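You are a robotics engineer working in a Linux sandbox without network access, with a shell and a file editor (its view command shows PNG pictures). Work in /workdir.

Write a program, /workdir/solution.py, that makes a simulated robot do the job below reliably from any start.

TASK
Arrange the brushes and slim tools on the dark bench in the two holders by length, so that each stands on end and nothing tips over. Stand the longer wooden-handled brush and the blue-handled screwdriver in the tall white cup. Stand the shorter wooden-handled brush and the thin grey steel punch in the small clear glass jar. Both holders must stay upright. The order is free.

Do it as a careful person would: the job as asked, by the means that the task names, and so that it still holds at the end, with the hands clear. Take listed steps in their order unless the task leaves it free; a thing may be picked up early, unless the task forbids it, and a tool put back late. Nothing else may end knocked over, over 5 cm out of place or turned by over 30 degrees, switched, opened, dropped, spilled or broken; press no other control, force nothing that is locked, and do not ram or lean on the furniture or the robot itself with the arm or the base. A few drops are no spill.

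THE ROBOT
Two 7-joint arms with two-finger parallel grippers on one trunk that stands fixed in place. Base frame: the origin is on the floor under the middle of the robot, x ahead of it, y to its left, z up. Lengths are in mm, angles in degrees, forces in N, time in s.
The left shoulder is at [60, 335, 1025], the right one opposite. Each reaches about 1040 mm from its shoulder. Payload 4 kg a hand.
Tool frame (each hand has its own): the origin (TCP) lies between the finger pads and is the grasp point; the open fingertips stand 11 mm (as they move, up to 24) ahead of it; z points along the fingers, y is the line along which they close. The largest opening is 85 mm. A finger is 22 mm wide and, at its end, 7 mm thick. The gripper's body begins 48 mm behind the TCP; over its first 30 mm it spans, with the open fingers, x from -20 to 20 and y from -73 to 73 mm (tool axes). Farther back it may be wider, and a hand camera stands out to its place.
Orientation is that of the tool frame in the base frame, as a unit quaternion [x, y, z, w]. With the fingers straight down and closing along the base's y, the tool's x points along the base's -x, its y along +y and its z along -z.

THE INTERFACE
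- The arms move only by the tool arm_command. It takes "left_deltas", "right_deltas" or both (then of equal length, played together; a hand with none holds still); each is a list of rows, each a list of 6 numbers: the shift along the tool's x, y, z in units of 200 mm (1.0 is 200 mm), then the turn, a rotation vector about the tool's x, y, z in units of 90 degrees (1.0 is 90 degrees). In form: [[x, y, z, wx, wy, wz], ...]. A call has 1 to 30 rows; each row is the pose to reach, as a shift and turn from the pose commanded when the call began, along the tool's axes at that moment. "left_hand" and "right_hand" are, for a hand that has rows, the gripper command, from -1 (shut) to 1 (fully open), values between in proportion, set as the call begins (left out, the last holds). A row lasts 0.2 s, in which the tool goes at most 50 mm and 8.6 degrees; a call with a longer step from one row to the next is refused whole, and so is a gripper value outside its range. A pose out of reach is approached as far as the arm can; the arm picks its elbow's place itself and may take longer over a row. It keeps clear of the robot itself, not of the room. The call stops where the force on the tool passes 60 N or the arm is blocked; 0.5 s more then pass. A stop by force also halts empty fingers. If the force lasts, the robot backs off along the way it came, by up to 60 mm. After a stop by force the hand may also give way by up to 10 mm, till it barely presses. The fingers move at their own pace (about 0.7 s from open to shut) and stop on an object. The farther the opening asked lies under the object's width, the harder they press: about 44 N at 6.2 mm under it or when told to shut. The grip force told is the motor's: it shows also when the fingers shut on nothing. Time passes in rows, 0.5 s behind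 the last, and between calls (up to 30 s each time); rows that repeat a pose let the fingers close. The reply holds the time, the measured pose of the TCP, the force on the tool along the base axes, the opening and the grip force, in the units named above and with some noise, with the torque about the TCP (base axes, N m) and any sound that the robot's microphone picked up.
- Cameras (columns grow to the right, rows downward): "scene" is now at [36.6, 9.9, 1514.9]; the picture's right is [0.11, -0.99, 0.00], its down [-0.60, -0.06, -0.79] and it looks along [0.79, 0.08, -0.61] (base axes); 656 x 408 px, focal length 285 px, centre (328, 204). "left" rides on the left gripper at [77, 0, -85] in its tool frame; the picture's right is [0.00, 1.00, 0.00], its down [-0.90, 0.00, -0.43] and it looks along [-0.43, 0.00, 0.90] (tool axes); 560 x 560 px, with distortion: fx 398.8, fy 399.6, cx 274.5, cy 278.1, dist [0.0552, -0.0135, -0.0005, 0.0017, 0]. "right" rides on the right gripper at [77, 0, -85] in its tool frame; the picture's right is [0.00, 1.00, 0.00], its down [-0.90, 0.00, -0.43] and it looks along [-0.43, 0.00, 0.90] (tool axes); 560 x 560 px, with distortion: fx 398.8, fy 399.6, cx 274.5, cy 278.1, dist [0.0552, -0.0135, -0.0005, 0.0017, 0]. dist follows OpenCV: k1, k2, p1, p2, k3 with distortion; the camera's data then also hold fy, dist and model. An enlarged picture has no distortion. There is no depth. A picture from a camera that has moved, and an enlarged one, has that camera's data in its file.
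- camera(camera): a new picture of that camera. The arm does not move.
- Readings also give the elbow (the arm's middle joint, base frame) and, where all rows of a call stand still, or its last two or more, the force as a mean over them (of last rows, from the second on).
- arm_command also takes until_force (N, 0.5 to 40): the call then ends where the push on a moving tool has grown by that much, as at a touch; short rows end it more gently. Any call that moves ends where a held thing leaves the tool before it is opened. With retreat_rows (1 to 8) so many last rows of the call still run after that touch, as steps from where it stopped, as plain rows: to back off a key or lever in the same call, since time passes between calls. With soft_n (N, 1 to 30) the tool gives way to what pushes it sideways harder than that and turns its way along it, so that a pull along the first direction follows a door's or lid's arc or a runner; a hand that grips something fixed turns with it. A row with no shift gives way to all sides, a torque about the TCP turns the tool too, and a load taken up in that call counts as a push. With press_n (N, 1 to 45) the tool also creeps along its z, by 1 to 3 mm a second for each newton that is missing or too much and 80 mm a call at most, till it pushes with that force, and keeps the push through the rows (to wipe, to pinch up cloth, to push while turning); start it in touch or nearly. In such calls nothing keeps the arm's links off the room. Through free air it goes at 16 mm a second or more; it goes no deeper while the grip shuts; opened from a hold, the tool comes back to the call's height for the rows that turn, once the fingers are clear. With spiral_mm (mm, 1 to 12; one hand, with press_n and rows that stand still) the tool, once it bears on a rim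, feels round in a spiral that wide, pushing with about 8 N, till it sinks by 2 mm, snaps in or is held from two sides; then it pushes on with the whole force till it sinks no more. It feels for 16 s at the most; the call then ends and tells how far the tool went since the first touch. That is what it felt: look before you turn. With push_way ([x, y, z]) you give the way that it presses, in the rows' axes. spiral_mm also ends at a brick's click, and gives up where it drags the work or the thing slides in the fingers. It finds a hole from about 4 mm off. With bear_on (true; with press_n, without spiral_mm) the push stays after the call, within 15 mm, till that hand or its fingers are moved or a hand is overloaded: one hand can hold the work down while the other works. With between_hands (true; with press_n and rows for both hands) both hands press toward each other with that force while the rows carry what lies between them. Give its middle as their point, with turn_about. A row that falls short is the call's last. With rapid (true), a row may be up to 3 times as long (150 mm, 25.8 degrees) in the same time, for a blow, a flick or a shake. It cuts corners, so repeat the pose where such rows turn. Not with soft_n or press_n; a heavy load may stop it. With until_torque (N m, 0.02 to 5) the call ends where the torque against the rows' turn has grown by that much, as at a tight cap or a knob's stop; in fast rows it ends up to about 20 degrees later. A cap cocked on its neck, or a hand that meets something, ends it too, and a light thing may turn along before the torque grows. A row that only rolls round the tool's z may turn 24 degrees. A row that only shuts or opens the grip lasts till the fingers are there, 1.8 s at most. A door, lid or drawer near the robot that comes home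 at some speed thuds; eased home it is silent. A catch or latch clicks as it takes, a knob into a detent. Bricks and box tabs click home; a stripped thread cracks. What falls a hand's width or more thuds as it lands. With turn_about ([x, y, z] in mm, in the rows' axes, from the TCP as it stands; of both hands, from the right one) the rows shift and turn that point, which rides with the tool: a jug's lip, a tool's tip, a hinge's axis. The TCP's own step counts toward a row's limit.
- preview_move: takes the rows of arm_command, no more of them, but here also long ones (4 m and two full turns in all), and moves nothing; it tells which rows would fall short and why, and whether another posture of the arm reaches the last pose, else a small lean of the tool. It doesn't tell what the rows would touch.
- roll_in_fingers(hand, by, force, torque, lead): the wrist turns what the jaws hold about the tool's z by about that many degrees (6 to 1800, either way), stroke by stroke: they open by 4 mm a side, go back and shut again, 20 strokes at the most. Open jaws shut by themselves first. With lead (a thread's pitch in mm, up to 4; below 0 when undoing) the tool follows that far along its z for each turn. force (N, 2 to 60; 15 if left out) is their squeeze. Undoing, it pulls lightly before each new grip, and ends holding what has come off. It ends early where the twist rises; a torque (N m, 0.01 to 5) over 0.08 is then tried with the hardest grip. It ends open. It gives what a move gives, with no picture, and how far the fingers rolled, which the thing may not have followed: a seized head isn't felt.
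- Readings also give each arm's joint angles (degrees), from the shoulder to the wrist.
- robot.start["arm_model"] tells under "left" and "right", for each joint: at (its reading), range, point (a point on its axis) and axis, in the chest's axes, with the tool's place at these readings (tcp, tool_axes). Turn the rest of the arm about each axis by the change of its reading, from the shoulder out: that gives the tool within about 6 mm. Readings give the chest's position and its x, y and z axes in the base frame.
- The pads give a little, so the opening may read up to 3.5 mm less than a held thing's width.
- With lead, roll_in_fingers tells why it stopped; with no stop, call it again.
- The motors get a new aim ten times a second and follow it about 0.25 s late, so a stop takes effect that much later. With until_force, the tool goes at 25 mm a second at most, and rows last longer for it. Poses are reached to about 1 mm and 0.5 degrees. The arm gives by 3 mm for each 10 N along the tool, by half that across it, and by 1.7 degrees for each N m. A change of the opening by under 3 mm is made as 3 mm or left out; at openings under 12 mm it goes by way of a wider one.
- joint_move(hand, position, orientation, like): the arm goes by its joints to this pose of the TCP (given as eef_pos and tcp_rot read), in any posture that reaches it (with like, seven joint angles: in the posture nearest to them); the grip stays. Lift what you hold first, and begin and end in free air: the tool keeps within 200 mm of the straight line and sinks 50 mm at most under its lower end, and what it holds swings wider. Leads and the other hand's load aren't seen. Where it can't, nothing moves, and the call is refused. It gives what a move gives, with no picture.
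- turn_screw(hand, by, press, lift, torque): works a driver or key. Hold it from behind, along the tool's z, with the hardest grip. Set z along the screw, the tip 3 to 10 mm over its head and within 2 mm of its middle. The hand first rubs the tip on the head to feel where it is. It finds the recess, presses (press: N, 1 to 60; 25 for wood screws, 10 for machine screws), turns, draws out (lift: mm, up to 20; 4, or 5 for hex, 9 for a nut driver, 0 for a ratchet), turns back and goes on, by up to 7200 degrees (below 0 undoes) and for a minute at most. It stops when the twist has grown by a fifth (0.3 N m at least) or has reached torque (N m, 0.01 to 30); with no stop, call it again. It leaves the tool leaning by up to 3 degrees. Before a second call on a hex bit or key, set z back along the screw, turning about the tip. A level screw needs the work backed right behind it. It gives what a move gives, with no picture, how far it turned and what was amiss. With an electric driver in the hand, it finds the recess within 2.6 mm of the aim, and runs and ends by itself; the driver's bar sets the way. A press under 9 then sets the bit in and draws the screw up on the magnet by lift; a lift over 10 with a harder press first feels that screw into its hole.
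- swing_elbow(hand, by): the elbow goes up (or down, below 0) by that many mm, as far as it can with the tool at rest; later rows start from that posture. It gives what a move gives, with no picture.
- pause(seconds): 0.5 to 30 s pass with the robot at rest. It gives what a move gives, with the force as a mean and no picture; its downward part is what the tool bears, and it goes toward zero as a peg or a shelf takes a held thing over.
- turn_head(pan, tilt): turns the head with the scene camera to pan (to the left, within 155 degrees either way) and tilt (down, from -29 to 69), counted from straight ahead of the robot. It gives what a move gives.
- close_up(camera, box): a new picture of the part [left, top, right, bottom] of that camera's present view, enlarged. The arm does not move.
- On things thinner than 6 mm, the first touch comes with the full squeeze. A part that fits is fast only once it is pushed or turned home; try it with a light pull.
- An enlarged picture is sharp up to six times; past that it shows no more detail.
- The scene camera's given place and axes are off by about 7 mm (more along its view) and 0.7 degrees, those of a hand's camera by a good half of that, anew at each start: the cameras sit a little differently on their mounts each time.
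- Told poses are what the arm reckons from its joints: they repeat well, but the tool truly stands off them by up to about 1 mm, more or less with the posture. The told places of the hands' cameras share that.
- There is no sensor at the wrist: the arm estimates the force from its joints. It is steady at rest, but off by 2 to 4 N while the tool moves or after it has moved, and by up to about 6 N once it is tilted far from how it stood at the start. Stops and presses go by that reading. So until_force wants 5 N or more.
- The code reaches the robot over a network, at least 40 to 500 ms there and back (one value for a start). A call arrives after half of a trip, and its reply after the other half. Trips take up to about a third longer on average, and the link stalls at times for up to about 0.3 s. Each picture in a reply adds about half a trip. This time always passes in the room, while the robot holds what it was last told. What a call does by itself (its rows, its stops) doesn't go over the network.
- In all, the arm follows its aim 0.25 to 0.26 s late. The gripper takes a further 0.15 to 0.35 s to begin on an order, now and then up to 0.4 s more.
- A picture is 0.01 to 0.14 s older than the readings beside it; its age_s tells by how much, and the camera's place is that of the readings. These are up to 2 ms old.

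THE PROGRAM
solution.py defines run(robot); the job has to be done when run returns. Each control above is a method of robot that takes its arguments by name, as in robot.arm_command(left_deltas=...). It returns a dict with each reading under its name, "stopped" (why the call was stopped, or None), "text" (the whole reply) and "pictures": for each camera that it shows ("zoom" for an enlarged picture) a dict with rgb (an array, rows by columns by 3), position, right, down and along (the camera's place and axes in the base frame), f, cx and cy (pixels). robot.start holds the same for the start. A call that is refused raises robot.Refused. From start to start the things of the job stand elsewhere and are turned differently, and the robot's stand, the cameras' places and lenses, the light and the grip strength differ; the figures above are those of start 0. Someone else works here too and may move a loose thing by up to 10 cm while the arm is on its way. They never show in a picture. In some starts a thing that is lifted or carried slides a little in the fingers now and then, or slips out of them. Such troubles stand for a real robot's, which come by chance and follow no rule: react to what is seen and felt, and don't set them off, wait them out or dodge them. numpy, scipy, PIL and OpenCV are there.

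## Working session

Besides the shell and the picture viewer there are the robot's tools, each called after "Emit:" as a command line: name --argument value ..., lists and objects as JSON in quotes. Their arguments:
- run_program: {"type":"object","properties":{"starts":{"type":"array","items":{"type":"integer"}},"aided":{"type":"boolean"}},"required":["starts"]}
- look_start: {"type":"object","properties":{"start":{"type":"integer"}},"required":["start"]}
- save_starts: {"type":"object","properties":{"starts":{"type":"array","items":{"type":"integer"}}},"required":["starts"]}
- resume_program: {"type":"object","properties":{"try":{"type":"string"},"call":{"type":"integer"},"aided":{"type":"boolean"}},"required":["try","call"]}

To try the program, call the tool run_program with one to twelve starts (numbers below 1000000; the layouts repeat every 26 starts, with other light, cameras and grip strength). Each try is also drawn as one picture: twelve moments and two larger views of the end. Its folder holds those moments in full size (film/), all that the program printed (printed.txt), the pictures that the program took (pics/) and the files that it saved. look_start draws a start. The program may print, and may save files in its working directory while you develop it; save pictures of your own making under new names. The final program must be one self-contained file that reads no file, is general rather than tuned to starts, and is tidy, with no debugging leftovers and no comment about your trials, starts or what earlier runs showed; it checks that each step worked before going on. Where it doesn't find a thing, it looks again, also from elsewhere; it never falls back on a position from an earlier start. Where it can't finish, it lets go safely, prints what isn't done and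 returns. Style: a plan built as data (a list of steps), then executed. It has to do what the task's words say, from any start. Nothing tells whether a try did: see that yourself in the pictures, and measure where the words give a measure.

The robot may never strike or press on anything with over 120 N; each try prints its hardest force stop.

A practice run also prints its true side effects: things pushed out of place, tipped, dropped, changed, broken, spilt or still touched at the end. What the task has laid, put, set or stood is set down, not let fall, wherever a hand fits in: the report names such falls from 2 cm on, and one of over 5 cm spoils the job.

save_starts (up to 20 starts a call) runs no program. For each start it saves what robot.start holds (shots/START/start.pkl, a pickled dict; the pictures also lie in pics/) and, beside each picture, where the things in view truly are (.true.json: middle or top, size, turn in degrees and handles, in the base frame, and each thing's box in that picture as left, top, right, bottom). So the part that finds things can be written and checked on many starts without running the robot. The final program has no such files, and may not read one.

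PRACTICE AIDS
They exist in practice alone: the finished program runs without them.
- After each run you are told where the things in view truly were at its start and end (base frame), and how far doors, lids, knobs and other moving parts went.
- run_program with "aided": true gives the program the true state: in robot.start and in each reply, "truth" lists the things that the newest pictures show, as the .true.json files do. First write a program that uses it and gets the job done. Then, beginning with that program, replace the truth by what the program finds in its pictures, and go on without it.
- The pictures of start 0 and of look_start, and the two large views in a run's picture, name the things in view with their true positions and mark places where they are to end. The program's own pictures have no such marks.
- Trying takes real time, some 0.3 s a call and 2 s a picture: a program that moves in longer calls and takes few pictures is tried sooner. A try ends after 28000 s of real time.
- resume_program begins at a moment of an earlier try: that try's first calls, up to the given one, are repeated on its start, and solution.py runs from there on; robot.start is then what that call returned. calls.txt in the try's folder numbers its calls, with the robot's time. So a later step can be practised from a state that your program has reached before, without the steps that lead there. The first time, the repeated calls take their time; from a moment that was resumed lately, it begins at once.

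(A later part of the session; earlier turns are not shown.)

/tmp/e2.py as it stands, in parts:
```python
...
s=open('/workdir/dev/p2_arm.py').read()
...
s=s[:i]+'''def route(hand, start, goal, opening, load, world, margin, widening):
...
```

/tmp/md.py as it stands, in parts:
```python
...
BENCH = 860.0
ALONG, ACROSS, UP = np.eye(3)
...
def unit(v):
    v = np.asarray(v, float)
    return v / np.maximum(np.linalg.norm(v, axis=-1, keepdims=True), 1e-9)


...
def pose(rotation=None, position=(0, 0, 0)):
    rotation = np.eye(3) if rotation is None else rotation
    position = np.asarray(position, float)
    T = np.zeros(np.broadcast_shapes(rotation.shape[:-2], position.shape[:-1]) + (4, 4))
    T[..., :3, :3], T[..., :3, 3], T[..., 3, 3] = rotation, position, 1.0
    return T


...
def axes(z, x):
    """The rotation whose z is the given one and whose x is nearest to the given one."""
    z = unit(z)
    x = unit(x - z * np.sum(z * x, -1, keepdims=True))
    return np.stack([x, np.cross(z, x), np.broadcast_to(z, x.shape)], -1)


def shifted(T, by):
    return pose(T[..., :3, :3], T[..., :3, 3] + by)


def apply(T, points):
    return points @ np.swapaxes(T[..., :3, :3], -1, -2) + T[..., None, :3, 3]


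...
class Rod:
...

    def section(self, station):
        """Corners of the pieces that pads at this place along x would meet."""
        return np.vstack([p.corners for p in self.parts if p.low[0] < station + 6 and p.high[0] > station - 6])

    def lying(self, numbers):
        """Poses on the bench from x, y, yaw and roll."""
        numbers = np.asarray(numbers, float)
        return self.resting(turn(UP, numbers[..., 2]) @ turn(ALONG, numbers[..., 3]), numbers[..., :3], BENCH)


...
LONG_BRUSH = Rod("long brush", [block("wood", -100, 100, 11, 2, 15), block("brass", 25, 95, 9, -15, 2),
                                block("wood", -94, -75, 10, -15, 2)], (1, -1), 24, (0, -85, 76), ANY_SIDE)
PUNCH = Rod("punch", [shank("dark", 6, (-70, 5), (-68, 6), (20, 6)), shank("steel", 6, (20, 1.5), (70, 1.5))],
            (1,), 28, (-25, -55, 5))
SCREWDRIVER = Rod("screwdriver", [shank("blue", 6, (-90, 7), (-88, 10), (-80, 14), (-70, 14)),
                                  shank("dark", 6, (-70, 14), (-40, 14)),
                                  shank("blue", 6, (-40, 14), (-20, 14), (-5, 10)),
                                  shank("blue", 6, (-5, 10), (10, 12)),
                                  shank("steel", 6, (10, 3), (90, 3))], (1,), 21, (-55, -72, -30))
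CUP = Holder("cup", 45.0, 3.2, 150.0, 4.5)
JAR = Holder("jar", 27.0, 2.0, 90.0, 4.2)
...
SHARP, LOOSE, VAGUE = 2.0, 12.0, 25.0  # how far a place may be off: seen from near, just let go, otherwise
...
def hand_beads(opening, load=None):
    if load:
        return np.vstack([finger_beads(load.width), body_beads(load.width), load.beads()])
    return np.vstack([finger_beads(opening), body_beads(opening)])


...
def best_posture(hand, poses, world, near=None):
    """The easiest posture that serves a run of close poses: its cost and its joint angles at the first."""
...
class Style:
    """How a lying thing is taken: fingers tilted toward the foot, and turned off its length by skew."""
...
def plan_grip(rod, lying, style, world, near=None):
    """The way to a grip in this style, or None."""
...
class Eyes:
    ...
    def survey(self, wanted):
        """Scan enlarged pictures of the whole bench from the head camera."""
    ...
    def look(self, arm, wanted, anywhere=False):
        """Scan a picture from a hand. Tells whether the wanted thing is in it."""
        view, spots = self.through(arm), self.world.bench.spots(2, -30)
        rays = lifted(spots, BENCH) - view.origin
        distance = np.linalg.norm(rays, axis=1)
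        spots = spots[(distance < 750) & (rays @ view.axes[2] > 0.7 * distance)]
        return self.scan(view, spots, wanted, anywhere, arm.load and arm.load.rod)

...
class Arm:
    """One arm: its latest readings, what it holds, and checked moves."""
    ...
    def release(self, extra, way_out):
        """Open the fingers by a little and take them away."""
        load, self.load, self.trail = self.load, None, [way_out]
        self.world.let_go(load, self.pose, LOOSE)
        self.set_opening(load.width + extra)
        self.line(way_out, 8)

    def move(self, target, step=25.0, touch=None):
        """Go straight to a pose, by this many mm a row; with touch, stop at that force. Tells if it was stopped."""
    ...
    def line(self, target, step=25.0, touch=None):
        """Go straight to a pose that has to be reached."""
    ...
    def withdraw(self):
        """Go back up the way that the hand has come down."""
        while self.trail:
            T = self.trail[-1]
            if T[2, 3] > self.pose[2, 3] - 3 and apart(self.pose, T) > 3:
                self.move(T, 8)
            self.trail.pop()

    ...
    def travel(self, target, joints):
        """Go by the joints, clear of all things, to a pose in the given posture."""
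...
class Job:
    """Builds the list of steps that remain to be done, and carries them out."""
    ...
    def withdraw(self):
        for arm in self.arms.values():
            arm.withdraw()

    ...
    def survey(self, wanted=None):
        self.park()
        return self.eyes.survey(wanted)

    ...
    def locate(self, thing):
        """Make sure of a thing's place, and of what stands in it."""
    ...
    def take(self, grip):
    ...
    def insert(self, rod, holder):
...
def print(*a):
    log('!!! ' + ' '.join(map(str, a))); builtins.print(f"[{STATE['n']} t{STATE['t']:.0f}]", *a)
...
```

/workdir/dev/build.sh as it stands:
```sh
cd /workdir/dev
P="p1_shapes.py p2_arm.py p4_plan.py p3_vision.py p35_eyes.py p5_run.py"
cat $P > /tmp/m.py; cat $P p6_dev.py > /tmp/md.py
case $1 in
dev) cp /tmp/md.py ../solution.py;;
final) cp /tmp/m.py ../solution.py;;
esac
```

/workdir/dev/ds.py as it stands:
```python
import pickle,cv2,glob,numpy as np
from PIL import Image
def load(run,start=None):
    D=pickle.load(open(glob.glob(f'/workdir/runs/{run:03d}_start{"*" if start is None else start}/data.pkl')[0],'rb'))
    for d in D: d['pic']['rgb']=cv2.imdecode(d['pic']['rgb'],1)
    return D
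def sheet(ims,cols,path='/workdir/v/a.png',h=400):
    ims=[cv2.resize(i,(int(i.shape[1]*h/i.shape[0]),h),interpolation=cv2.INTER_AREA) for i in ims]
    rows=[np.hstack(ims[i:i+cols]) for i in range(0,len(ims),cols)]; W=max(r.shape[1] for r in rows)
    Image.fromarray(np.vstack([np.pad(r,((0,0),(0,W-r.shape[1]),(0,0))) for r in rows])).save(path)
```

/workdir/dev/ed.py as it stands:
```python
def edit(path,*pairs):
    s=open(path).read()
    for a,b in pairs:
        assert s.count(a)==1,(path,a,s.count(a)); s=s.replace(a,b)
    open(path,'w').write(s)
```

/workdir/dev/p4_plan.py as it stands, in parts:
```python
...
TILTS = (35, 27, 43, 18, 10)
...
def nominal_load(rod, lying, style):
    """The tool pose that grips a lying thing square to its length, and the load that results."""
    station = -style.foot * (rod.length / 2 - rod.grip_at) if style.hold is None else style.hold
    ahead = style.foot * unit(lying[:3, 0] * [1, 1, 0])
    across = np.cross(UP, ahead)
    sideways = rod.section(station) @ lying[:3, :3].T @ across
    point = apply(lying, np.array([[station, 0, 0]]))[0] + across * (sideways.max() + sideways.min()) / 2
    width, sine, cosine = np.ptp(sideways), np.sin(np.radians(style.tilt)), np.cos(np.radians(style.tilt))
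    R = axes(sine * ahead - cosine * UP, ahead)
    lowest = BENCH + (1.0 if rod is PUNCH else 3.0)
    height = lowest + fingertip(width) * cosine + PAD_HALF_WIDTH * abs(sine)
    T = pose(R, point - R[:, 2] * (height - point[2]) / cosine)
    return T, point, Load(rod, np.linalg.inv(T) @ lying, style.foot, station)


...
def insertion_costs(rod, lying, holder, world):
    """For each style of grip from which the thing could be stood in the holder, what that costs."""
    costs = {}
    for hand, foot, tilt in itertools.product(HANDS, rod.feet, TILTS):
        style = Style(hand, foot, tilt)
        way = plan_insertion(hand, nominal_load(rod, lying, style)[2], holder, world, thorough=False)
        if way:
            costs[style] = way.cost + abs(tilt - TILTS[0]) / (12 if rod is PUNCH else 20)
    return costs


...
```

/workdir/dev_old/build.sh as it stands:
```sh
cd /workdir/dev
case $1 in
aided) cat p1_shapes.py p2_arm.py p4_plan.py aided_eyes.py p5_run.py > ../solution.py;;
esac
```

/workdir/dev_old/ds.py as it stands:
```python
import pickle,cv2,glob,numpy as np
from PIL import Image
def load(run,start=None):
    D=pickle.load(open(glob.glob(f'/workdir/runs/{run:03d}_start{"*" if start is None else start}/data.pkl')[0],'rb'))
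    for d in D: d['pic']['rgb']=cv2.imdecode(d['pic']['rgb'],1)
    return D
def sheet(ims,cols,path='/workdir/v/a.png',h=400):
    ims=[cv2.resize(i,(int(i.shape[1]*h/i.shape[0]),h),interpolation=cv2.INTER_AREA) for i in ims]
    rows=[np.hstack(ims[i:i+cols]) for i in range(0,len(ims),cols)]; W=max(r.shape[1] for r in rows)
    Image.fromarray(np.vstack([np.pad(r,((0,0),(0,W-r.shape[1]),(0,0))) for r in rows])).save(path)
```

```bash
cd /workdir; sh dev/build.sh dev; cd /workdir; grep -v "cup q\|jar q\|screwdriver q\| joint " runs/021_start84/trace.txt | cut -c1-200 | head -150
```

```text
      mount q0.58 [ 2.4 -2.4 -3.9]
      mount q0.77 [ 1.5 -0.  -0.4]
1 --- camera {'camera': 'right'}
      long brush q0.66 [793.1, -216.3, 871.0] yaw111 el0 up-0.0 ERR[1.1, -0.3, 0.0] dyaw0.4 tilt90 1.4s
== locate long brush
== take Style(hand='right', foot=-1, tilt=27, skew=12, hold=None) cost 2.9
3 --- camera {'camera': 'right'}
      long brush q0.65 [793.6, -216.0, 871.0] yaw111 el0 up-0.0 ERR[1.6, -0.0, 0.0] dyaw0.4 tilt90 1.3s
4 t366.6 arm_c r [710.1, -151.8, 1019.0] q[28, 52, 2, 37, 26, 88, -84] rows3 w54.4 F[-1.6, 0.2, -2.0] 
5 t368.5 arm_c r [753.0, -140.3, 928.8] q[27, 63, 2, 30, 25, 84, -84] rows6 w54.4 F[-0.7, -2.2, -1.5] 
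6 --- camera {'camera': 'right'}
      long brush q0.59 [792.5, -216.0, 871.0] yaw111 el0 up-0.0 ERR[0.5, 0.0, 0.0] dyaw0.4 tilt90 1.4s
7 t375.1 arm_c r [759.8, -137.7, 894.6] q[27, 65, 2, 30, 25, 82, -85] rows8 w54.4 F[-1.0, -1.3, -0.1] 
8 t376.6 arm_c r [759.8, -137.2, 889.4] q[27, 65, 3, 31, 25, 81, -86] rows4 w54.4 F[-0.4, -1.3, 0.0] 
9 t378.5 arm_c r [759.8, -137.1, 889.8] q[27, 65, 2, 31, 25, 81, -86] rows3 w30.1 F[-0.3, -1.0, 0.4] 
10 t379.9 arm_c r [753.1, -139.1, 922.2] q[27, 63, 3, 31, 25, 83, -84] rows6 w0.0 F[-1.2, -0.2, -2.3] ['stopped in row 5 (right hand): the held thing left the tool; the commanded pose is now the measu
!!! -1 27 the long brush slipped out of the fingers
== withdraw 
11 t381.0 arm_c r [753.3, -139.9, 929.0] q[27, 63, 3, 30, 24, 84, -84] rows2 w0.0 F[-1.7, -1.8, -2.2] 
12 t384.5 arm_c r [710.3, -151.9, 1019.3] q[28, 52, 3, 37, 24, 88, -83] rows14 w0.0 F[-0.1, -1.6, -2.2] 
== locate long brush
== search long brush
14 t390.3 arm_c r [750.1, -196.1, 984.2] q[15, 46, 0, 52, 11, 66, -34] rows3 w85.1 F[-0.3, -1.3, -1.9] 
15 --- camera {'camera': 'right'}
      long brush q0.59 [805.2, -206.9, 871.0] yaw124 el0 up-0.0 ERR[1.2, 0.1, 0.0] dyaw0.0 tilt90 1.3s
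== take Style(hand='right', foot=-1, tilt=35, skew=0, hold=None) cost 1.3
17 --- camera {'camera': 'right'}
      long brush q0.68 [805.4, -207.8, 871.0] yaw124 el0 up-0.0 ERR[1.4, -0.8, 0.0] dyaw0.1 tilt90 1.4s
18 t405.8 arm_c r [705.8, -147.7, 1018.6] q[32, 51, 3, 43, 32, 85, -88] rows3 w48.3 F[-1.0, -0.9, -1.0] 
19 t407.7 arm_c r [747.9, -137.4, 928.5] q[30, 61, 2, 38, 33, 80, -91] rows6 w48.3 F[-3.2, -1.0, -1.5] 
20 --- camera {'camera': 'right'}
      long brush q0.62 [805.1, -207.9, 871.0] yaw124 el0 up-0.0 ERR[1.1, -0.9, 0.0] dyaw0.1 tilt90 1.5s
21 t414.3 arm_c r [755.8, -134.8, 894.6] q[30, 64, 3, 37, 33, 78, -92] rows8 w48.3 F[-1.2, -0.8, -0.7] 
22 t415.8 arm_c r [755.9, -134.7, 888.5] q[30, 64, 3, 38, 33, 77, -92] rows4 w48.3 F[-1.2, -1.0, -0.7] 
23 t417.5 arm_c r [756.0, -134.6, 888.8] q[30, 64, 3, 38, 33, 77, -93] rows3 w30.1 F[-1.3, -0.8, -0.5] 
24 t418.8 arm_c r [749.1, -136.2, 921.3] q[31, 61, 3, 38, 33, 79, -91] rows6 w0.0 F[-2.0, -1.5, -2.4] ['stopped in row 5 (right hand): the held thing left the tool; the commanded pose is now the measu
!!! -1 35 the long brush slipped out of the fingers
== withdraw 
25 t419.9 arm_c r [747.8, -136.8, 928.4] q[31, 61, 3, 38, 33, 80, -91] rows2 w0.0 F[-1.8, 0.5, -2.1] 
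26 t423.4 arm_c r [706.0, -147.9, 1018.5] q[32, 50, 3, 44, 32, 84, -89] rows14 w0.0 F[-1.6, -0.5, -2.4] 
== locate long brush
== search long brush
29 t430.9 arm_c r [749.1, -195.1, 984.2] q[15, 45, -1, 53, 12, 65, -34] rows3 w85.1 F[-0.3, -1.0, -1.5] 
30 --- camera {'camera': 'right'}
      long brush q0.59 [802.9, -206.9, 871.0] yaw125 el0 up-0.0 ERR[0.9, 0.1, 0.0] dyaw-0.4 tilt90 1.2s
== take Style(hand='right', foot=-1, tilt=18, skew=0, hold=None) cost 1.7
32 --- camera {'camera': 'right'}
      long brush q0.73 [803.2, -208.1, 871.0] yaw124 el0 up-0.0 ERR[1.2, -1.1, 0.0] dyaw-0.5 tilt90 1.3s
33 t444.7 arm_c r [706.4, -153.7, 1019.3] q[24, 52, 3, 33, 15, 91, -77] rows3 w48.3 F[-1.3, -1.6, -1.3] 
34 t446.6 arm_c r [748.9, -143.1, 928.9] q[23, 62, 4, 27, 14, 87, -78] rows6 w48.3 F[-1.5, -1.9, -2.5] 
35 --- camera {'camera': 'right'}
      long brush q0.63 [802.9, -207.8, 871.0] yaw125 el0 up-0.0 ERR[0.9, -0.8, 0.0] dyaw-0.5 tilt90 1.6s
36 t453.1 arm_c r [756.2, -140.0, 895.0] q[23, 65, 4, 28, 14, 84, -78] rows8 w48.3 F[-0.6, -1.0, 0.1] 
37 t454.6 arm_c r [756.5, -140.4, 889.0] q[23, 65, 4, 28, 14, 83, -79] rows4 w48.0 F[0.0, -1.2, 0.1] 
38 t456.5 arm_c r [756.5, -140.3, 889.2] q[23, 65, 4, 28, 14, 83, -79] rows3 w30.1 F[-0.2, -1.0, 0.1] 
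39 t458.4 arm_c r [749.0, -141.9, 928.3] q[23, 63, 4, 26, 14, 87, -78] rows6 w30.1 F[-3.1, -1.4, -2.8] 
40 t460.5 arm_c r [672.8, -187.3, 1019.0] q[22, 43, 2, 51, 16, 82, -78] rows7 w30.1 F[-1.5, -1.1, -1.9] 
41 --- camera {'camera': 'right'}
      held long brush q0.57 [718.2, -255.4, 993.4] yaw124 el5 up-0.0 ERR[-0.8, -1.4, -7.6] dyaw0.2 tilt90 foot moved [-5.7, 2.0, 15.5] 0.6s
!!! -1 18 held 5.0 up -0.0 30.1
42 t466.0 arm_c r [672.8, -187.4, 925.5] q[23, 46, 2, 62, 17, 68, -82] rows11 w30.1 F[-1.6, -1.9, 0.5] 
43 t467.9 arm_c r [673.3, -187.4, 910.5] q[23, 47, 3, 64, 17, 66, -83] rows6 w30.1 F[-1.1, -1.1, -1.9] 
44 t474.1 arm_c r [672.5, -187.0, 889.6] q[22, 48, 1, 66, 18, 64, -85] rows28 w30.1 F[-1.1, -0.7, 0.7] 
!!! -1 18 the long brush did not come to rest at the expected height
== withdraw 
45 t476.1 arm_c r [672.9, -186.5, 925.9] q[22, 46, 1, 62, 18, 68, -83] rows6 w30.1 F[-1.5, -0.3, -2.4] 
46 t479.3 arm_c r [674.0, -187.1, 1019.1] q[22, 43, 1, 50, 17, 82, -78] rows13 w30.1 F[-1.6, -1.5, -1.5] 
47 t481.4 arm_c r [705.8, -153.3, 1018.3] q[24, 52, 2, 33, 16, 91, -77] rows7 w30.1 F[-2.7, -3.1, -1.6] 
== locate long brush
== search long brush
== survey long brush
53 --- camera {'camera': 'scene'}
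54 --- close_up {'camera': 'scene', 'box': [135, 101, 375, 251]}
55 --- close_up {'camera': 'scene', 'box': [135, 157, 375, 307]}
56 --- close_up {'camera': 'scene', 'box': [375, 101, 615, 251]}
57 --- close_up {'camera': 'scene', 'box': [375, 157, 615, 307]}
58 --- close_up {'camera': 'scene', 'box': [416, 101, 656, 251]}
59 --- close_up {'camera': 'scene', 'box': [416, 157, 656, 307]}
      short brush q0.44 [978.6, -143.4, 872.0] yaw-4 el0 up1.0 ERR[136.6, -13.4, -57.0] dyaw-76.6 tilt88 0.5s
      punch q0.27 [1086.5, -504.6, 865.2] yaw-27 el0 up1.0 ERR[257.5, -355.6, -62.8] dyaw-31.4 tilt110 0.5s
!!! -1 27 the long brush slipped out of the fingers
== withdraw 
== locate long brush
== search long brush
64 t509.1 arm_c r [740.2, -481.3, 984.2] q[-17, 45, 0, 54, -11, 65, 35] rows3 w85.1 F[-1.9, -0.6, -2.1] 
65 --- camera {'camera': 'right'}
      long brush q0.61 [753.3, -493.2, 871.0] yaw-149 el0 up0.0 ERR[0.3, 1.8, -0.0] dyaw-0.0 tilt90 1.3s
!!! 1 27 no grip
== locate long brush
!!! 1 35 no grip
== locate long brush
== take Style(hand='right', foot=-1, tilt=43, skew=0, hold=None) cost 0.2
67 --- camera {'camera': 'right'}
      long brush q0.66 [752.9, -492.8, 871.0] yaw-149 el0 up0.0 ERR[-0.1, 2.2, -0.0] dyaw-0.0 tilt90 1.3s
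      punch q0.22 [1021.8, -471.1, 865.2] yaw90 el0 up1.0 ERR[192.8, -322.1, -62.8] dyaw86.0 tilt110 0.6s
68 t520.5 arm_c r [674.7, -540.7, 1017.6] q[-37, 36, 0, 76, -47, 59, 90] rows3 w48.3 F[-2.8, -1.0, -2.1] 
69 t522.2 arm_c r [674.4, -539.9, 927.5] q[-38, 42, -3, 83, -53, 49, 101] rows5 w48.3 F[-1.8, -0.5, -1.4] 
70 --- camera {'camera': 'right'}
      long brush q0.58 [752.9, -492.9, 871.0] yaw-149 el0 up0.0 ERR[-0.1, 2.1, -0.0] dyaw0.0 tilt90 1.5s
      punch q0.17 [792.1, -478.1, 865.2] yaw-154 el0 up1.0 ERR[-36.9, -329.1, -62.8] dyaw-158.0 tilt110 0.6s
71 t527.4 arm_c r [674.9, -540.2, 893.7] q[-39, 45, -4, 85, -55, 46, 105] rows8 w48.3 F[-1.4, -1.6, -0.7] 
72 t529.1 arm_c r [674.9, -539.8, 887.8] q[-39, 46, -5, 85, -55, 45, 106] rows5 w48.3 F[-3.0, -0.9, -0.6] 
73 t530.8 arm_c r [675.0, -539.9, 887.9] q[-39, 46, -5, 85, -55, 45, 106] rows3 w30.1 F[-2.9, -0.9, -0.4] 
74 t532.7 arm_c r [674.7, -540.7, 927.4] q[-38, 42, -3, 83, -52, 49, 101] rows6 w30.1 F[-1.6, -0.5, -1.7] 
75 t534.4 arm_c r [674.4, -540.3, 1018.1] q[-37, 36, -1, 76, -47, 58, 90] rows5 w30.1 F[-1.5, 0.1, -1.8] 
76 --- camera {'camera': 'right'}
      held long brush q0.60 [752.1, -492.2, 1001.5] yaw-149 el0 up0.0 ERR[0.1, 1.8, 0.5] dyaw-0.4 tilt90 foot moved [-0.1, 0.3, -0.3] 0.4s
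!!! -1 43 held 0.1 up 0.0 30.1
77 t540.4 arm_c r [674.4, -540.6, 908.3] q[-39, 44, -4, 84, -54, 47, 103] rows12 w30.1 F[-2.0, -2.2, -2.3] 
78 t542.3 arm_c r [675.0, -540.2, 892.7] q[-39, 45, -5, 85, -54, 46, 105] rows6 w30.1 F[-3.9, -0.9, -1.7] 
79 t545.4 arm_c r [674.6, -540.5, 887.8] q[-39, 46, -5, 85, -55, 45, 106] rows28 w30.1 F[-2.2, -1.8, -0.5] ["stopped in row 12 (right hand): the force on the tool changed by as much as was asked; the 
80 t547.1 arm_c r [674.6, -540.5, 887.8] q[-39, 46, -5, 85, -55, 45, 106] rows3 w46.1 F[-2.7, -1.6, -1.1] 
81 t550.4 arm_c r [674.3, -540.0, 978.6] q[-38, 38, -2, 80, -49, 54, 94] rows13 w46.1 F[-2.1, -1.7, -3.4] 
== locate long brush
== search long brush
83 t556.3 arm_c r [701.5, -504.3, 983.5] q[-20, 40, 0, 64, -11, 60, 36] rows3 w84.8 F[-2.3, -1.4, -1.6] 
84 --- camera {'camera': 'right'}
      long brush q0.60 [753.2, -492.9, 871.0] yaw-149 el0 up0.0 ERR[1.2, 1.1, -0.0] dyaw-0.4 tilt90 1.5s
!!! 1 18 no grip
== locate long brush
== take Style(hand='right', foot=-1, tilt=10, skew=0, hold=None) cost 0.2
86 --- camera {'camera': 'right'}
      long brush q0.66 [752.6, -492.5, 871.0] yaw-149 el0 up-0.0 ERR[0.6, 1.5, 0.0] dyaw-0.3 tilt90 1.4s
      punch q0.16 [794.6, -475.7, 865.2] yaw-153 el0 up1.0 ERR[-34.4, -326.7, -62.8] dyaw-157.5 tilt110 0.6s
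87 t565.8 arm_c r [684.9, -532.9, 1018.3] q[-23, 47, -2, 41, -6, 86, 52] rows3 w48.0 F[0.1, -1.1, -1.6] 
88 t567.5 arm_c r [684.5, -533.0, 927.6] q[-22, 49, -1, 54, -8, 71, 54] rows5 w48.0 F[-2.3, -2.7, -2.0] 
89 --- camera {'camera': 'right'}
      long brush q0.53 [752.7, -492.2, 871.0] yaw-149 el0 up0.0 ERR[0.7, 1.8, -0.0] dyaw-0.2 tilt90 1.9s
90 t572.9 arm_c r [684.5, -532.7, 893.6] q[-22, 50, -1, 57, -8, 66, 55] rows8 w48.0 F[-0.4, -1.1, -0.8] 
91 t574.4 arm_c r [684.7, -532.8, 887.9] q[-22, 51, -1, 58, -8, 66, 55] rows4 w48.0 F[-1.5, -1.0, -0.4] 
92 t576.3 arm_c r [684.7, -532.8, 887.9] q[-22, 51, -1, 58, -8, 66, 55] rows3 w30.1 F[-1.5, -1.8, -0.7] 
93 t578.2 arm_c r [684.9, -532.6, 928.1] q[-22, 49, -1, 54, -7, 72, 54] rows6 w30.1 F[-2.5, -2.2, -1.0] 
94 t579.9 arm_c r [684.6, -532.8, 1018.1] q[-22, 47, -1, 40, -7, 86, 52] rows5 w30.1 F[-1.0, -2.1, -0.3] 
95 --- camera {'camera': 'right'}
      held long brush q0.54 [751.8, -491.9, 994.6] yaw-150 el4 up0.0 ERR[-0.2, 2.1, -6.4] dyaw0.5 tilt90 foot moved [-3.2, 0.4, 13.9] 0.7s
!!! -1 10 held 4.4 up 0.0 30.1
96 t585.7 arm_c r [684.6, -532.9, 922.2] q[-23, 49, -2, 54, -7, 70, 54] rows11 w30.1 F[-1.0, -2.8, -2.4] 
97 t587.6 arm_c r [684.4, -533.1, 907.3] q[-23, 50, -2, 56, -7, 68, 55] rows6 w30.1 F[-0.4, -1.7, -1.3] 
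98 t593.9 arm_c r [684.4, -532.7, 888.1] q[-23, 51, -2, 58, -7, 66, 55] rows28 w30.1 F[-1.6, -1.0, 1.7] 
!!! -1 10 the long brush did not come to rest at the expected height
== withdraw 
99 t595.8 arm_c r [684.4, -532.9, 922.3] q[-23, 49, -2, 55, -7, 70, 54] rows6 w30.1 F[-1.0, -2.3, -3.3] 
100 t599.0 arm_c r [684.8, -533.1, 1017.7] q[-22, 47, -2, 40, -7, 86, 52] rows13 w30.1 F[-2.1, -0.4, -1.6] 
```

```bash
cd /workdir/dev
cat > x_side.py <<'EOF'

class Resumed:
    def __init__(s, r):
        s.r, s.Refused = r, r.Refused
        s.start = dict(r.start, pictures={c: r.camera(camera=c)['pictures'][c] for c in ('scene', 'left', 'right')})
    def __getattr__(s, n): return getattr(s.r, n)
def _run(robot):
    job = Job(robot); w = job.world
    if not w.bench: job.survey()
    w.put('long brush', LONG_BRUSH.lying([792, -216, 111, 90]), VAGUE)
    w.put('cup', pose(None, [962, -292, BENCH]), SHARP); w.put('jar', pose(None, [836, -143, BENCH]), SHARP)
    w.put('screwdriver', SCREWDRIVER.lying([497, -167, 67, 0]), SHARP)
    arm = job.arms['right']
    job.eyes.look(arm, LONG_BRUSH)
    def best(*styles):
        grips = [g for st in styles for g in [plan_grip(LONG_BRUSH, w.places['long brush'], st, w)] if g]
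        return min(grips, key=lambda g: g.cost, default=None)
    def put(xy, yaw):
        L = arm.load; length = L.grip[:3, 0]
        attitude = axes(unit(-UP + length * length[2]), length).T @ L.grip[:3, :3]
        at = LONG_BRUSH.lying([*xy, yaw, np.degrees(np.arctan2(attitude[2, 1], attitude[1, 1]))]) @ np.linalg.inv(L.grip)
        high = shifted(at, 70 * UP)
        arm.travel(high, best_posture('right', [high, at], w, arm.joints)[1])
        arm.line(shifted(at, 8 * UP), 8); arm.move(shifted(at, -8 * UP), 1, touch=5); arm.release(16, high)
    g = best(*[Style('right', f, t, k, 0) for f in (1, -1) for t in (0, 15, 30) for k in (0, 15, -15, 30, -30)])
    job.take(g); print('middle', g.style, arm.width); put((660, -420), 90)
    for foot, tilt, deeper, hold in [(1, 27, 0, None), (1, 35, 0, None), (1, 18, 0, None), (1, 43, 0, None), (-1, 27, 0, None), (-1, 35, 0, None), (-1, 43, 0, None),
                               (-1, 27, 2, None), (-1, 35, 2, None), (-1, 27, 0, 66), (-1, 35, 0, 66), (-1, 35, 0, 82)]:
        try:
            job.locate(LONG_BRUSH)
            g = best(Style('right', foot, tilt, 0, hold))
            if not g: print(foot, tilt, 'no grip'); continue
            DEEPER[0] = deeper; job.take(g); DEEPER[0] = 0; T = arm.pose @ arm.load.grip
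            print(foot, tilt, deeper, hold, 'held', round(np.degrees(np.arcsin(T[2, 0])), 1), 'up', round(T[2, 2], 1), arm.width)
            put((660, -420), 90)
        except Trouble as e:
            print(foot, tilt, deeper, hold, e); job.withdraw(); DEEPER[0] = 0
DEEPER = [0]
_grasp = Arm.grasp
def grasp(arm, load):
    if DEEPER[0]: arm.move(shifted(arm.aim, -DEEPER[0] * UP), 1)
    _grasp(arm, load)
Arm.grasp = grasp
_run0 = run
def run(robot): _run0(Resumed(robot))
EOF
cat /tmp/md.py x_side.py > ../solution.py
```

```text
(no output)
```

Emit:
resume_program --try "020_start84" --call 147 --aided true

```text
start 84: the program ran to its end; ended at 385 s after 16 calls; force stops 0; side effects: none; picture: runs/022_start84/film.png
truly, at the start (base frame, mm): paste brush middle [585.0, 106.0, 872.0], turned -147.0 degrees; catch jar middle [836.0, -143.0, 905.0], turned -57.0 degrees; pin punch middle [514.0, 282.0, 865.0], turned -64.0 degrees; brass brush middle [747.0, -442.0, 875.0], turned 112.0 degrees; condensate cup middle [962.0, -292.0, 935.0], turned -127.0 degrees; screwdriver middle [497.0, -167.0, 872.0], turned 67.0 degrees
truly, at the end (base frame, mm): paste brush middle [842.0, -129.0, 929.0], turned 61.0 degrees; catch jar middle [836.0, -143.0, 905.0], turned -57.0 degrees; pin punch middle [829.0, -141.0, 928.0], turned -8.0 degrees; brass brush middle [684.0, -381.0, 871.0], turned 85.0 degrees; condensate cup middle [962.0, -292.0, 935.0], turned -127.0 degrees; screwdriver middle [497.0, -167.0, 872.0], turned 67.0 degrees
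[12 t382] middle Style(hand='right', foot=-1, tilt=30, skew=30, hold=0) 12.2
Traceback (most recent call last):
  File "solution.py", line 1748, in run
    _run(Proxy(robot))
    ~~~~^^^^^^^^^^^^^^
  File "solution.py", line 1779, in _run
    job.take(g); print('middle', g.style, arm.width); put((660, -420), 90)
                                                      ~~~^^^^^^^^^^^^^^^^^
  File "solution.py", line 1776, in put
    arm.travel(high, best_posture('right', [high, at], w, arm.joints)[1])
    ~~~~~~~~~~^^^^^^^^^^^^^^^^^^^^^^^^^^^^^^^^^^^^^^^^^^^^^^^^^^^^^^^^^^^
  File "solution.py", line 1405, in travel
    stopped = self.hop(station, target if station is stations[-1] else None)
  File "solution.py", line 1389, in hop
    return self.read(reply, T)
           ~~~~~~~~~^^^^^^^^^^
  File "solution.py", line 1310, in read
    raise Upset(f"the {load.rod.name} slipped out of the fingers")
<run_path>.Upset: the long brush slipped out of the fingers

cpu 13 calls 13 sim 385.4
```

```bash
cd /workdir; grep -v "cup q\|jar q\|screwdriver q" runs/022_start84/trace.txt | cut -c1-260 | head -30; cd dev; python sheet.py ../runs/022_start84 4 11 2>&1 | tail -2; cat sheet.py; ls ../runs/022_start84/pics
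```

```text
      mount q0.58 [ 2.5 -2.3 -4. ]
      mount q0.77 [ 1.5  0.2 -0.3]
1 --- camera {'camera': 'right'}
      long brush q0.65 [793.1, -216.2, 871.0] yaw111 el0 up-0.0 ERR[1.1, -0.2, 0.0] dyaw0.4 tilt90 1.3s
== take Style(hand='right', foot=-1, tilt=30, skew=30, hold=0) cost 3.8
2 t359.6 joint r [776.5, -212.6, 1019.7] q[19, 49, -2, 43, 28, 73, -64] dq2 w85.1 F[-2.7, -0.1, -2.1] 
3 --- camera {'camera': 'right'}
      long brush q0.58 [792.7, -215.5, 871.0] yaw112 el0 up-0.0 ERR[0.7, 0.5, 0.0] dyaw0.5 tilt90 1.3s
4 t365.9 arm_c r [776.5, -212.5, 1019.7] q[19, 49, -2, 43, 28, 73, -64] rows3 w47.4 F[-2.5, 0.1, -2.5] 
5 t367.6 arm_c r [775.9, -211.4, 929.9] q[20, 52, 0, 54, 29, 60, -70] rows5 w47.4 F[-1.0, -2.5, -0.4] 
6 --- camera {'camera': 'right'}
      long brush q0.51 [792.8, -216.1, 871.0] yaw112 el0 up0.0 ERR[0.8, -0.1, -0.0] dyaw0.7 tilt90 1.4s
7 t374.2 arm_c r [776.4, -212.4, 895.3] q[20, 53, 1, 57, 30, 56, -72] rows8 w47.4 F[-1.9, -1.7, -0.1] 
8 t375.9 arm_c r [776.7, -212.5, 889.1] q[20, 54, 1, 58, 30, 55, -72] rows5 w47.4 F[-1.3, -2.4, -0.2] 
9 t377.8 arm_c r [776.5, -212.3, 889.4] q[20, 54, 1, 58, 30, 55, -72] rows3 w12.2 F[-2.1, -1.9, -0.7] 
10 t379.7 arm_c r [776.6, -212.7, 929.3] q[20, 52, 1, 54, 29, 60, -69] rows6 w12.2 F[-1.9, -1.3, -2.2] 
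11 t381.6 arm_c r [743.4, -278.4, 1020.0] q[14, 40, 0, 60, 27, 63, -62] rows6 w12.2 F[-1.1, -0.5, -1.7] 
12 --- camera {'camera': 'right'}
      held long brush q0.39 [759.9, -280.2, 997.5] yaw141 el4 up0.0 ERR[6.9, -5.2, -0.5] dyaw-0.6 tilt90 foot moved [-3.0, 0.3, 11.1] 0.5s
!!! middle Style(hand='right', foot=-1, tilt=30, skew=30, hold=0) 12.2
13 t385.4 joint r [670.3, -384.0, 969.5] q[11, 44, 1, 64, 34, 75, -100] dq8 w0.0 F[1.1, -0.5, -2.3] ['stopped (right hand): the held thing left the tool; the commanded pose is now the measured one']
Traceback (most recent call last):
  File "solution.py", line 1748, in run
    _run(Proxy(robot))
    ~~~~^^^^^^^^^^^^^^
  File "solution.py", line 1779, in _run
    job.take(g); print('middle', g.style, arm.width); put((660, -420), 90)
                                                      ~~~^^^^^^^^^^^^^^^^^
  File "solution.py", line 1776, in put
    arm.travel(high, best_posture('right', [high, at], w, arm.joints)[1])
                    ~~~~~~~~~~~~~~~~~~~~~~~~~~~~~~~~~~^^^
IndexError: list index out of range
import pickle,sys,cv2,numpy as np; sys.path.insert(0,'/workdir/dev')
from ds import sheet
R=pickle.load(open(f'/workdir/runs/{sys.argv[1]}/replies.pkl','rb'))
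ims=[]
for i in map(int,sys.argv[2:]):
    im=cv2.imdecode(list(R[i][2]['pictures'].values())[0]['rgb'],1).copy(); cv2.putText(im,str(i),(8,30),0,1,(255,255,0),2); ims.append(im)
sheet(ims,3 if len(ims)>4 else 2,h=500 if len(ims)>4 else 560)
186_scene.json
186_scene.png
187_left.json
187_left.png
188_right.json
188_right.png
189_right.json
189_right.png
191_right.json
191_right.png
194_right.json
194_right.png
201_right.json
201_right.png
```

```bash
cd /workdir/dev; python sheet.py 022_start84 3 6 12; ls v/a.png ../v/a.png 2>/dev/null
```

```text
../v/a.png
```

View /workdir/v/a.png

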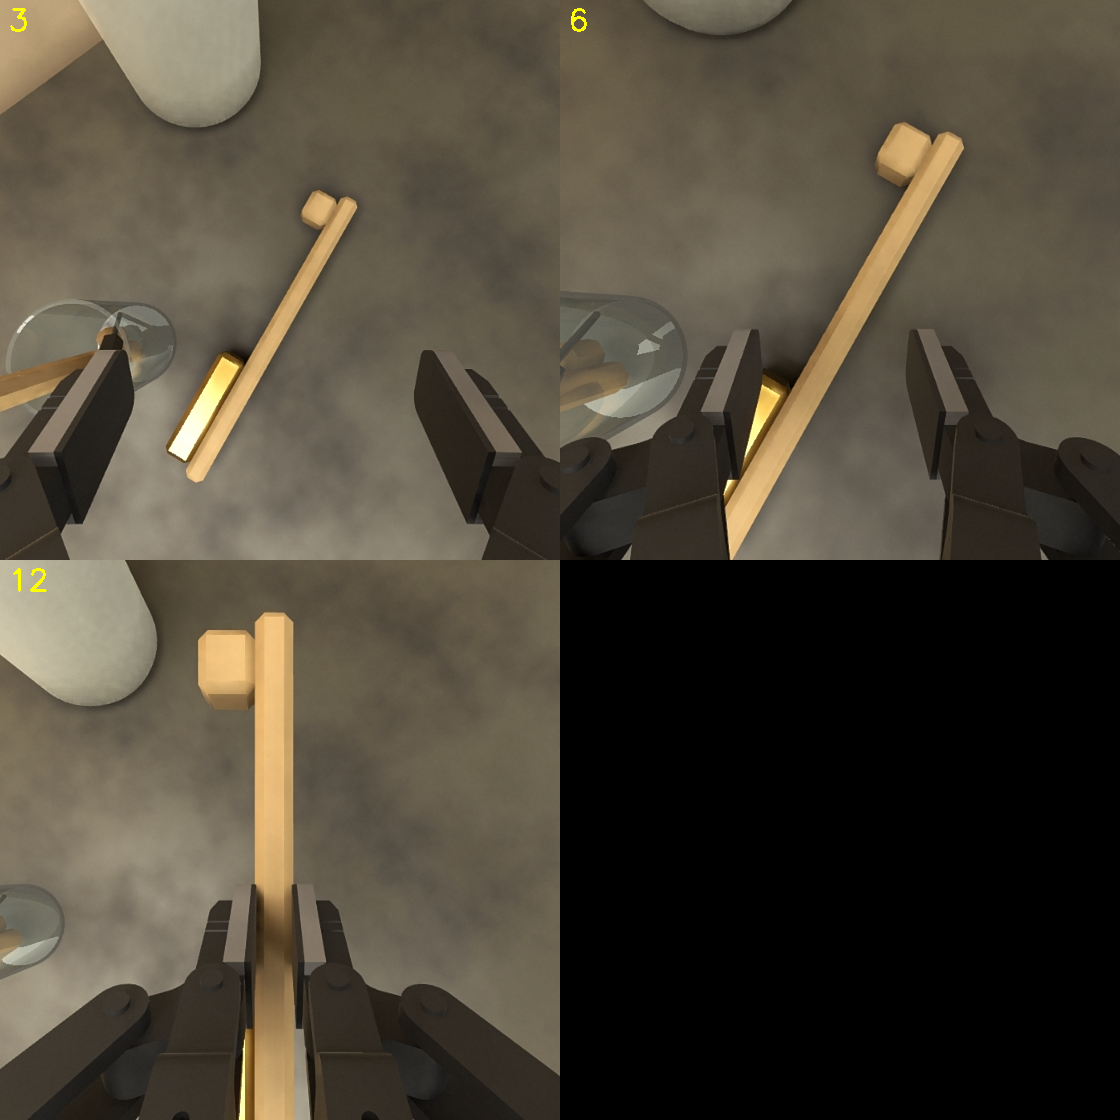

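```bash
cd /workdir/dev; cat > x_side.py <<'EOF'

def _run(robot):
    job = Job(robot); w = job.world
    job.survey(); job.locate(CUP); job.locate(JAR); job.locate(LONG_BRUSH)
    arm = job.arms['right']
    def best(*styles):
        grips = [g for st in styles for g in [plan_grip(LONG_BRUSH, w.places['long brush'], st, w)] if g]
        return min(grips, key=lambda g: g.cost, default=None)
    def put(xy, yaw, tip=0):
        L = arm.load; length = L.grip[:3, 0]
        attitude = axes(unit(-UP + length * length[2]), length).T @ L.grip[:3, :3]
        at = LONG_BRUSH.lying([*xy, yaw, tip + np.degrees(np.arctan2(attitude[2, 1], attitude[1, 1]))]) @ np.linalg.inv(L.grip)
        high = shifted(at, 70 * UP)
        arm.travel(high, best_posture('right', [high, at], w, arm.joints)[1])
        arm.line(shifted(at, (25 if tip else 8) * UP), 8); arm.move(shifted(at, -8 * UP), 1, touch=5); arm.release(16, high)
    def trial(foot, tilt, hold=None):
        try:
            job.locate(LONG_BRUSH)
            g = best(Style('right', foot, tilt, 0, hold))
            if not g: return print(foot, tilt, 'no grip')
            job.take(g); T = arm.pose @ arm.load.grip
            print(foot, tilt, hold, 'held', round(np.degrees(np.arcsin(T[2, 0])), 1), 'up', round(T[2, 2], 1), arm.width)
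            put(SPOT, YAW)
        except Trouble as e:
            print(foot, tilt, hold, e); job.withdraw()
    SPOT, YAW = (640, -400), 90 * np.sign(w.places['long brush'][1, 0])
    g = best(*[Style('right', f, t, 0, 0) for f in (1, -1) for t in (0, 15)])
    job.take(g); put(SPOT, YAW, 42)
    for foot, tilt in [(-1, 27), (1, 27), (-1, 35), (1, 35), (-1, 18), (1, 18), (-1, 43), (1, 43)]: trial(foot, tilt)
EOF
cat /tmp/md.py x_side.py > ../solution.py
```

```text
(no output)
```

Emit:
run_program --starts '[89,87]' --aided true

```text
start 89: the program ran to its end; ended at 485 s after 228 calls; force stops 0; side effects: none; picture: runs/023_start89/film.png
truly, at the start (base frame, mm): paste brush middle [540.0, 120.0, 872.0], turned 16.0 degrees; catch jar middle [809.0, 115.0, 905.0], turned -153.0 degrees; pin punch middle [806.0, 404.0, 865.0], turned -102.0 degrees; brass brush middle [635.0, -436.0, 875.0], turned -155.0 degrees; condensate cup middle [806.0, -190.0, 935.0], turned 2.0 degrees; screwdriver middle [656.0, -92.0, 872.0], turned -86.0 degrees
truly, at the end (base frame, mm): paste brush middle [540.0, 120.0, 872.0], turned 16.0 degrees; catch jar middle [809.0, 115.0, 905.0], turned -153.0 degrees; pin punch middle [806.0, 404.0, 865.0], turned -102.0 degrees; brass brush middle [641.0, -400.0, 875.0], turned -90.0 degrees; condensate cup middle [766.0, -241.0, 935.0], turned 9.0 degrees; screwdriver middle [656.0, -92.0, 872.0], turned -86.0 degrees
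[63 t131] -1 27 None held -0.7 up 1.0 22.0
[86 t179] 1 27 None held 0.9 up 1.0 22.0
[108 t227] -1 35 None held -1.2 up 1.0 22.0
[131 t275] 1 35 None held 1.0 up 1.0 22.0
[153 t323] -1 18 None held -0.8 up 1.0 21.6
[175 t370] 1 18 None held 1.0 up 1.0 21.6
[198 t420] -1 43 None held -1.3 up 1.0 22.0
[222 t470] 1 43 None held 0.8 up 1.0 22.0
cpu 71 calls 228 sim 485.0

start 87: the program ran to its end; ended at 89 s after 37 calls; force stops 0; side effects: spare brush is still touched; picture: runs/023_start87/film.png
truly, at the start (base frame, mm): paste brush middle [652.0, 11.0, 872.0], turned -136.0 degrees; catch jar middle [828.0, 81.0, 905.0], turned 170.0 degrees; pin punch middle [518.0, 105.0, 865.0], turned 101.0 degrees; brass brush middle [700.0, -378.0, 875.0], turned 65.0 degrees; condensate cup middle [934.0, -162.0, 935.0], turned 169.0 degrees; screwdriver middle [505.0, -224.0, 872.0], turned -87.0 degrees
truly, at the end (base frame, mm): paste brush middle [652.0, 11.0, 872.0], turned -136.0 degrees; catch jar middle [828.0, 81.0, 905.0], turned 170.0 degrees; pin punch middle [518.0, 105.0, 865.0], turned 101.0 degrees; brass brush middle [700.0, -379.0, 1005.0], turned 65.0 degrees; condensate cup middle [934.0, -162.0, 935.0], turned 169.0 degrees; screwdriver middle [505.0, -224.0, 872.0], turned -87.0 degrees
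Traceback (most recent call last):
  File "solution.py", line 1748, in run
    _run(Proxy(robot))
    ~~~~^^^^^^^^^^^^^^
  File "solution.py", line 1781, in _run
    job.take(g); put(SPOT, YAW, 42)
                 ~~~^^^^^^^^^^^^^^^
  File "solution.py", line 1767, in put
    arm.travel(high, best_posture('right', [high, at], w, arm.joints)[1])
    ~~~~~~~~~~^^^^^^^^^^^^^^^^^^^^^^^^^^^^^^^^^^^^^^^^^^^^^^^^^^^^^^^^^^^
  File "solution.py", line 1396, in travel
    corners = next(filter(None, (route(*problem, *width) for width in WIDTHS)), None)
  File "solution.py", line 1396, in <genexpr>
    corners = next(filter(None, (route(*problem, *width) for width in WIDTHS)), None)
                                 ~~~~~^^^^^^^^^^^^^^^^^^
  File "solution.py", line 485, in route
    ends, beads = np.array([start, goal]), hand_beads(opening, load)
                  ~~~~~~~~^^^^^^^^^^^^^^^
ValueError: setting an array element with a sequence. The requested array has an inhomogeneous shape after 1 dimensions. The detected shape was (2,) + inhomogeneous part.

cpu 17 calls 37 sim 87.5
```

```bash
cd /workdir/dev
cat > x_side.py <<'EOF'

def _run(robot):
    job = Job(robot); w = job.world
    job.survey(); job.locate(CUP); job.locate(JAR); job.locate(LONG_BRUSH)
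    arm = job.arms['right']
    def best(*styles):
        grips = [g for st in styles for g in [plan_grip(LONG_BRUSH, w.places['long brush'], st, w)] if g]
        return min(grips, key=lambda g: g.cost, default=None)
    def put(xy, yaw, tips=(0,)):
        L = arm.load; length = L.grip[:3, 0]; ways = []
        attitude = axes(unit(-UP + length * length[2]), length).T @ L.grip[:3, :3]
        for tip in tips:
            at = LONG_BRUSH.lying([*xy, yaw, tip + np.degrees(np.arctan2(attitude[2, 1], attitude[1, 1]))]) @ np.linalg.inv(L.grip)
            if tip:
                b = hand_beads(L.width + 20); at = shifted(at, UP * max(BENCH + 4 - (apply(at, b[:, :3])[:, 2] - b[:, 3]).min(), 0))
            high = shifted(at, 70 * UP); ways.append((*best_posture('right', [high, at], w, arm.joints), high, at))
        _, q, high, at = min(ways, key=lambda way: way[0])
        arm.travel(high, q)
        if tips[0]: arm.line(at, 8, touch=9)
        else: arm.line(shifted(at, 8 * UP), 8); arm.move(shifted(at, -8 * UP), 1, touch=5)
        arm.release(20, high)
    def trial(foot, tilt, hold=None):
        try:
            job.locate(LONG_BRUSH)
            g = best(Style('right', foot, tilt, 0, hold))
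            if not g: return print(foot, tilt, 'no grip')
            job.take(g); T = arm.pose @ arm.load.grip
            print(foot, tilt, hold, 'held', round(np.degrees(np.arcsin(T[2, 0])), 1), 'up', round(T[2, 2], 1), arm.width)
            put(SPOT, YAW)
        except Trouble as e:
            print(foot, tilt, hold, e); job.withdraw()
    SPOT, YAW = (640, -430), 90 * np.sign(w.places['long brush'][1, 0])
    for tip in (60, 70, 78):
        g = best(*[Style('right', f, t, 0, 0) for f in (1, -1) for t in (0, 15)])
        job.take(g); put(SPOT, YAW, (tip, -tip)); w.doubt['long brush'] = VAGUE; job.locate(LONG_BRUSH)
        print('tipped', tip, w.places['long brush'][2, 2].round(1))
        if abs(w.places['long brush'][2, 2]) < .5: break
    for foot, tilt in [(-1, 27), (1, 27), (-1, 35), (1, 35), (-1, 18), (1, 18), (-1, 43), (1, 43)]: trial(foot, tilt)
EOF
cat /tmp/md.py x_side.py > ../solution.py
```

```text
(no output)
```

Emit:
run_program --starts '[89,87]' --aided true

```text
start 89: the program ran to its end; ended at 464 s after 221 calls; force stops 0; side effects: none; picture: runs/024_start89/film.png
truly, at the start (base frame, mm): paste brush middle [540.0, 120.0, 872.0], turned 16.0 degrees; catch jar middle [809.0, 115.0, 905.0], turned -153.0 degrees; pin punch middle [806.0, 404.0, 865.0], turned -102.0 degrees; brass brush middle [635.0, -436.0, 875.0], turned -155.0 degrees; condensate cup middle [806.0, -190.0, 935.0], turned 2.0 degrees; screwdriver middle [656.0, -92.0, 872.0], turned -86.0 degrees
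truly, at the end (base frame, mm): paste brush middle [540.0, 120.0, 872.0], turned 16.0 degrees; catch jar middle [809.0, 115.0, 905.0], turned -153.0 degrees; pin punch middle [806.0, 404.0, 865.0], turned -102.0 degrees; brass brush middle [639.0, -430.0, 871.0], turned -90.0 degrees; condensate cup middle [806.0, -190.0, 935.0], turned 2.0 degrees; screwdriver middle [656.0, -92.0, 872.0], turned -86.0 degrees
[48 t97] tipped 60 0.0
[60 t121] -1 27 None held 2.0 up 0.0 30.0
[82 t167] 1 27 None held -2.3 up 0.0 30.0
[104 t214] -1 35 None held 1.4 up 0.0 30.0
[126 t261] 1 35 None held 0.5 up 0.0 30.0
[149 t311] -1 18 None held 3.8 up 0.0 30.0
[171 t358] 1 18 None held -4.0 up 0.0 30.0
[193 t406] -1 43 None held -0.1 up -0.0 30.0
[216 t452] 1 43 None held 0.2 up 0.0 30.0
cpu 68 calls 221 sim 464.4

start 87: the program ran to its end; ended at 579 s after 217 calls; force stops 0; side effects: none; picture: runs/024_start87/film.png
truly, at the start (base frame, mm): paste brush middle [652.0, 11.0, 872.0], turned -136.0 degrees; catch jar middle [828.0, 81.0, 905.0], turned 170.0 degrees; pin punch middle [518.0, 105.0, 865.0], turned 101.0 degrees; brass brush middle [700.0, -378.0, 875.0], turned 65.0 degrees; condensate cup middle [934.0, -162.0, 935.0], turned 169.0 degrees; screwdriver middle [505.0, -224.0, 872.0], turned -87.0 degrees
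truly, at the end (base frame, mm): paste brush middle [652.0, 11.0, 872.0], turned -136.0 degrees; catch jar middle [828.0, 81.0, 905.0], turned 170.0 degrees; pin punch middle [518.0, 105.0, 865.0], turned 101.0 degrees; brass brush middle [640.0, -432.0, 871.0], turned 90.0 degrees; condensate cup middle [934.0, -162.0, 935.0], turned 169.0 degrees; screwdriver middle [505.0, -224.0, 872.0], turned -87.0 degrees
[50 t125] tipped 60 -0.0
[62 t158] -1 27 None held 5.6 up 0.0 30.1
[83 t216] 1 27 None held -5.2 up -0.0 30.1
[105 t274] -1 35 None held 4.2 up 0.0 30.1
[126 t331] 1 35 None held -0.5 up 0.0 30.1
[148 t390] -1 18 None held 5.1 up -0.0 30.1
[169 t446] 1 18 None held -5.5 up -0.0 30.1
[191 t504] -1 43 None held 0.1 up 0.0 30.1
[212 t563] 1 43 None held -0.3 up -0.0 30.1
cpu 74 calls 217 sim 578.4
```

```bash
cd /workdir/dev
cat > /tmp/e5.py <<'EOF'
import sys; sys.path.insert(0,'/workdir/dev')
from ed import edit
edit('/workdir/dev/p1_shapes.py',
('''    def section(self, station):''','''    def lies_low(self, lying):
        """Whether only the ends of the pads get at it, as at the punch or at a brush on its side."""
        return apply(lying, self.corners)[:, 2].max() < BENCH + 23

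    def section(self, station):'''))
edit('/workdir/dev/p4_plan.py',
('(1.0 if rod is PUNCH else 3.0)','(1.0 if rod.lies_low(lying) else 3.0)'),
('''    costs = {}
    for hand, foot''','''    costs, low = {}, rod.lies_low(lying)
    firmest = max(TILTS) if low and rod is LONG_BRUSH else TILTS[0]
    for hand, foot'''),
('abs(tilt - TILTS[0]) / (12 if rod is PUNCH else 20)','abs(tilt - firmest) / (12 if low else 20)'))
EOF
python /tmp/e5.py; sh build.sh none; cat /tmp/md.py x_side.py > ../solution.py
```

```text
(no output)
```

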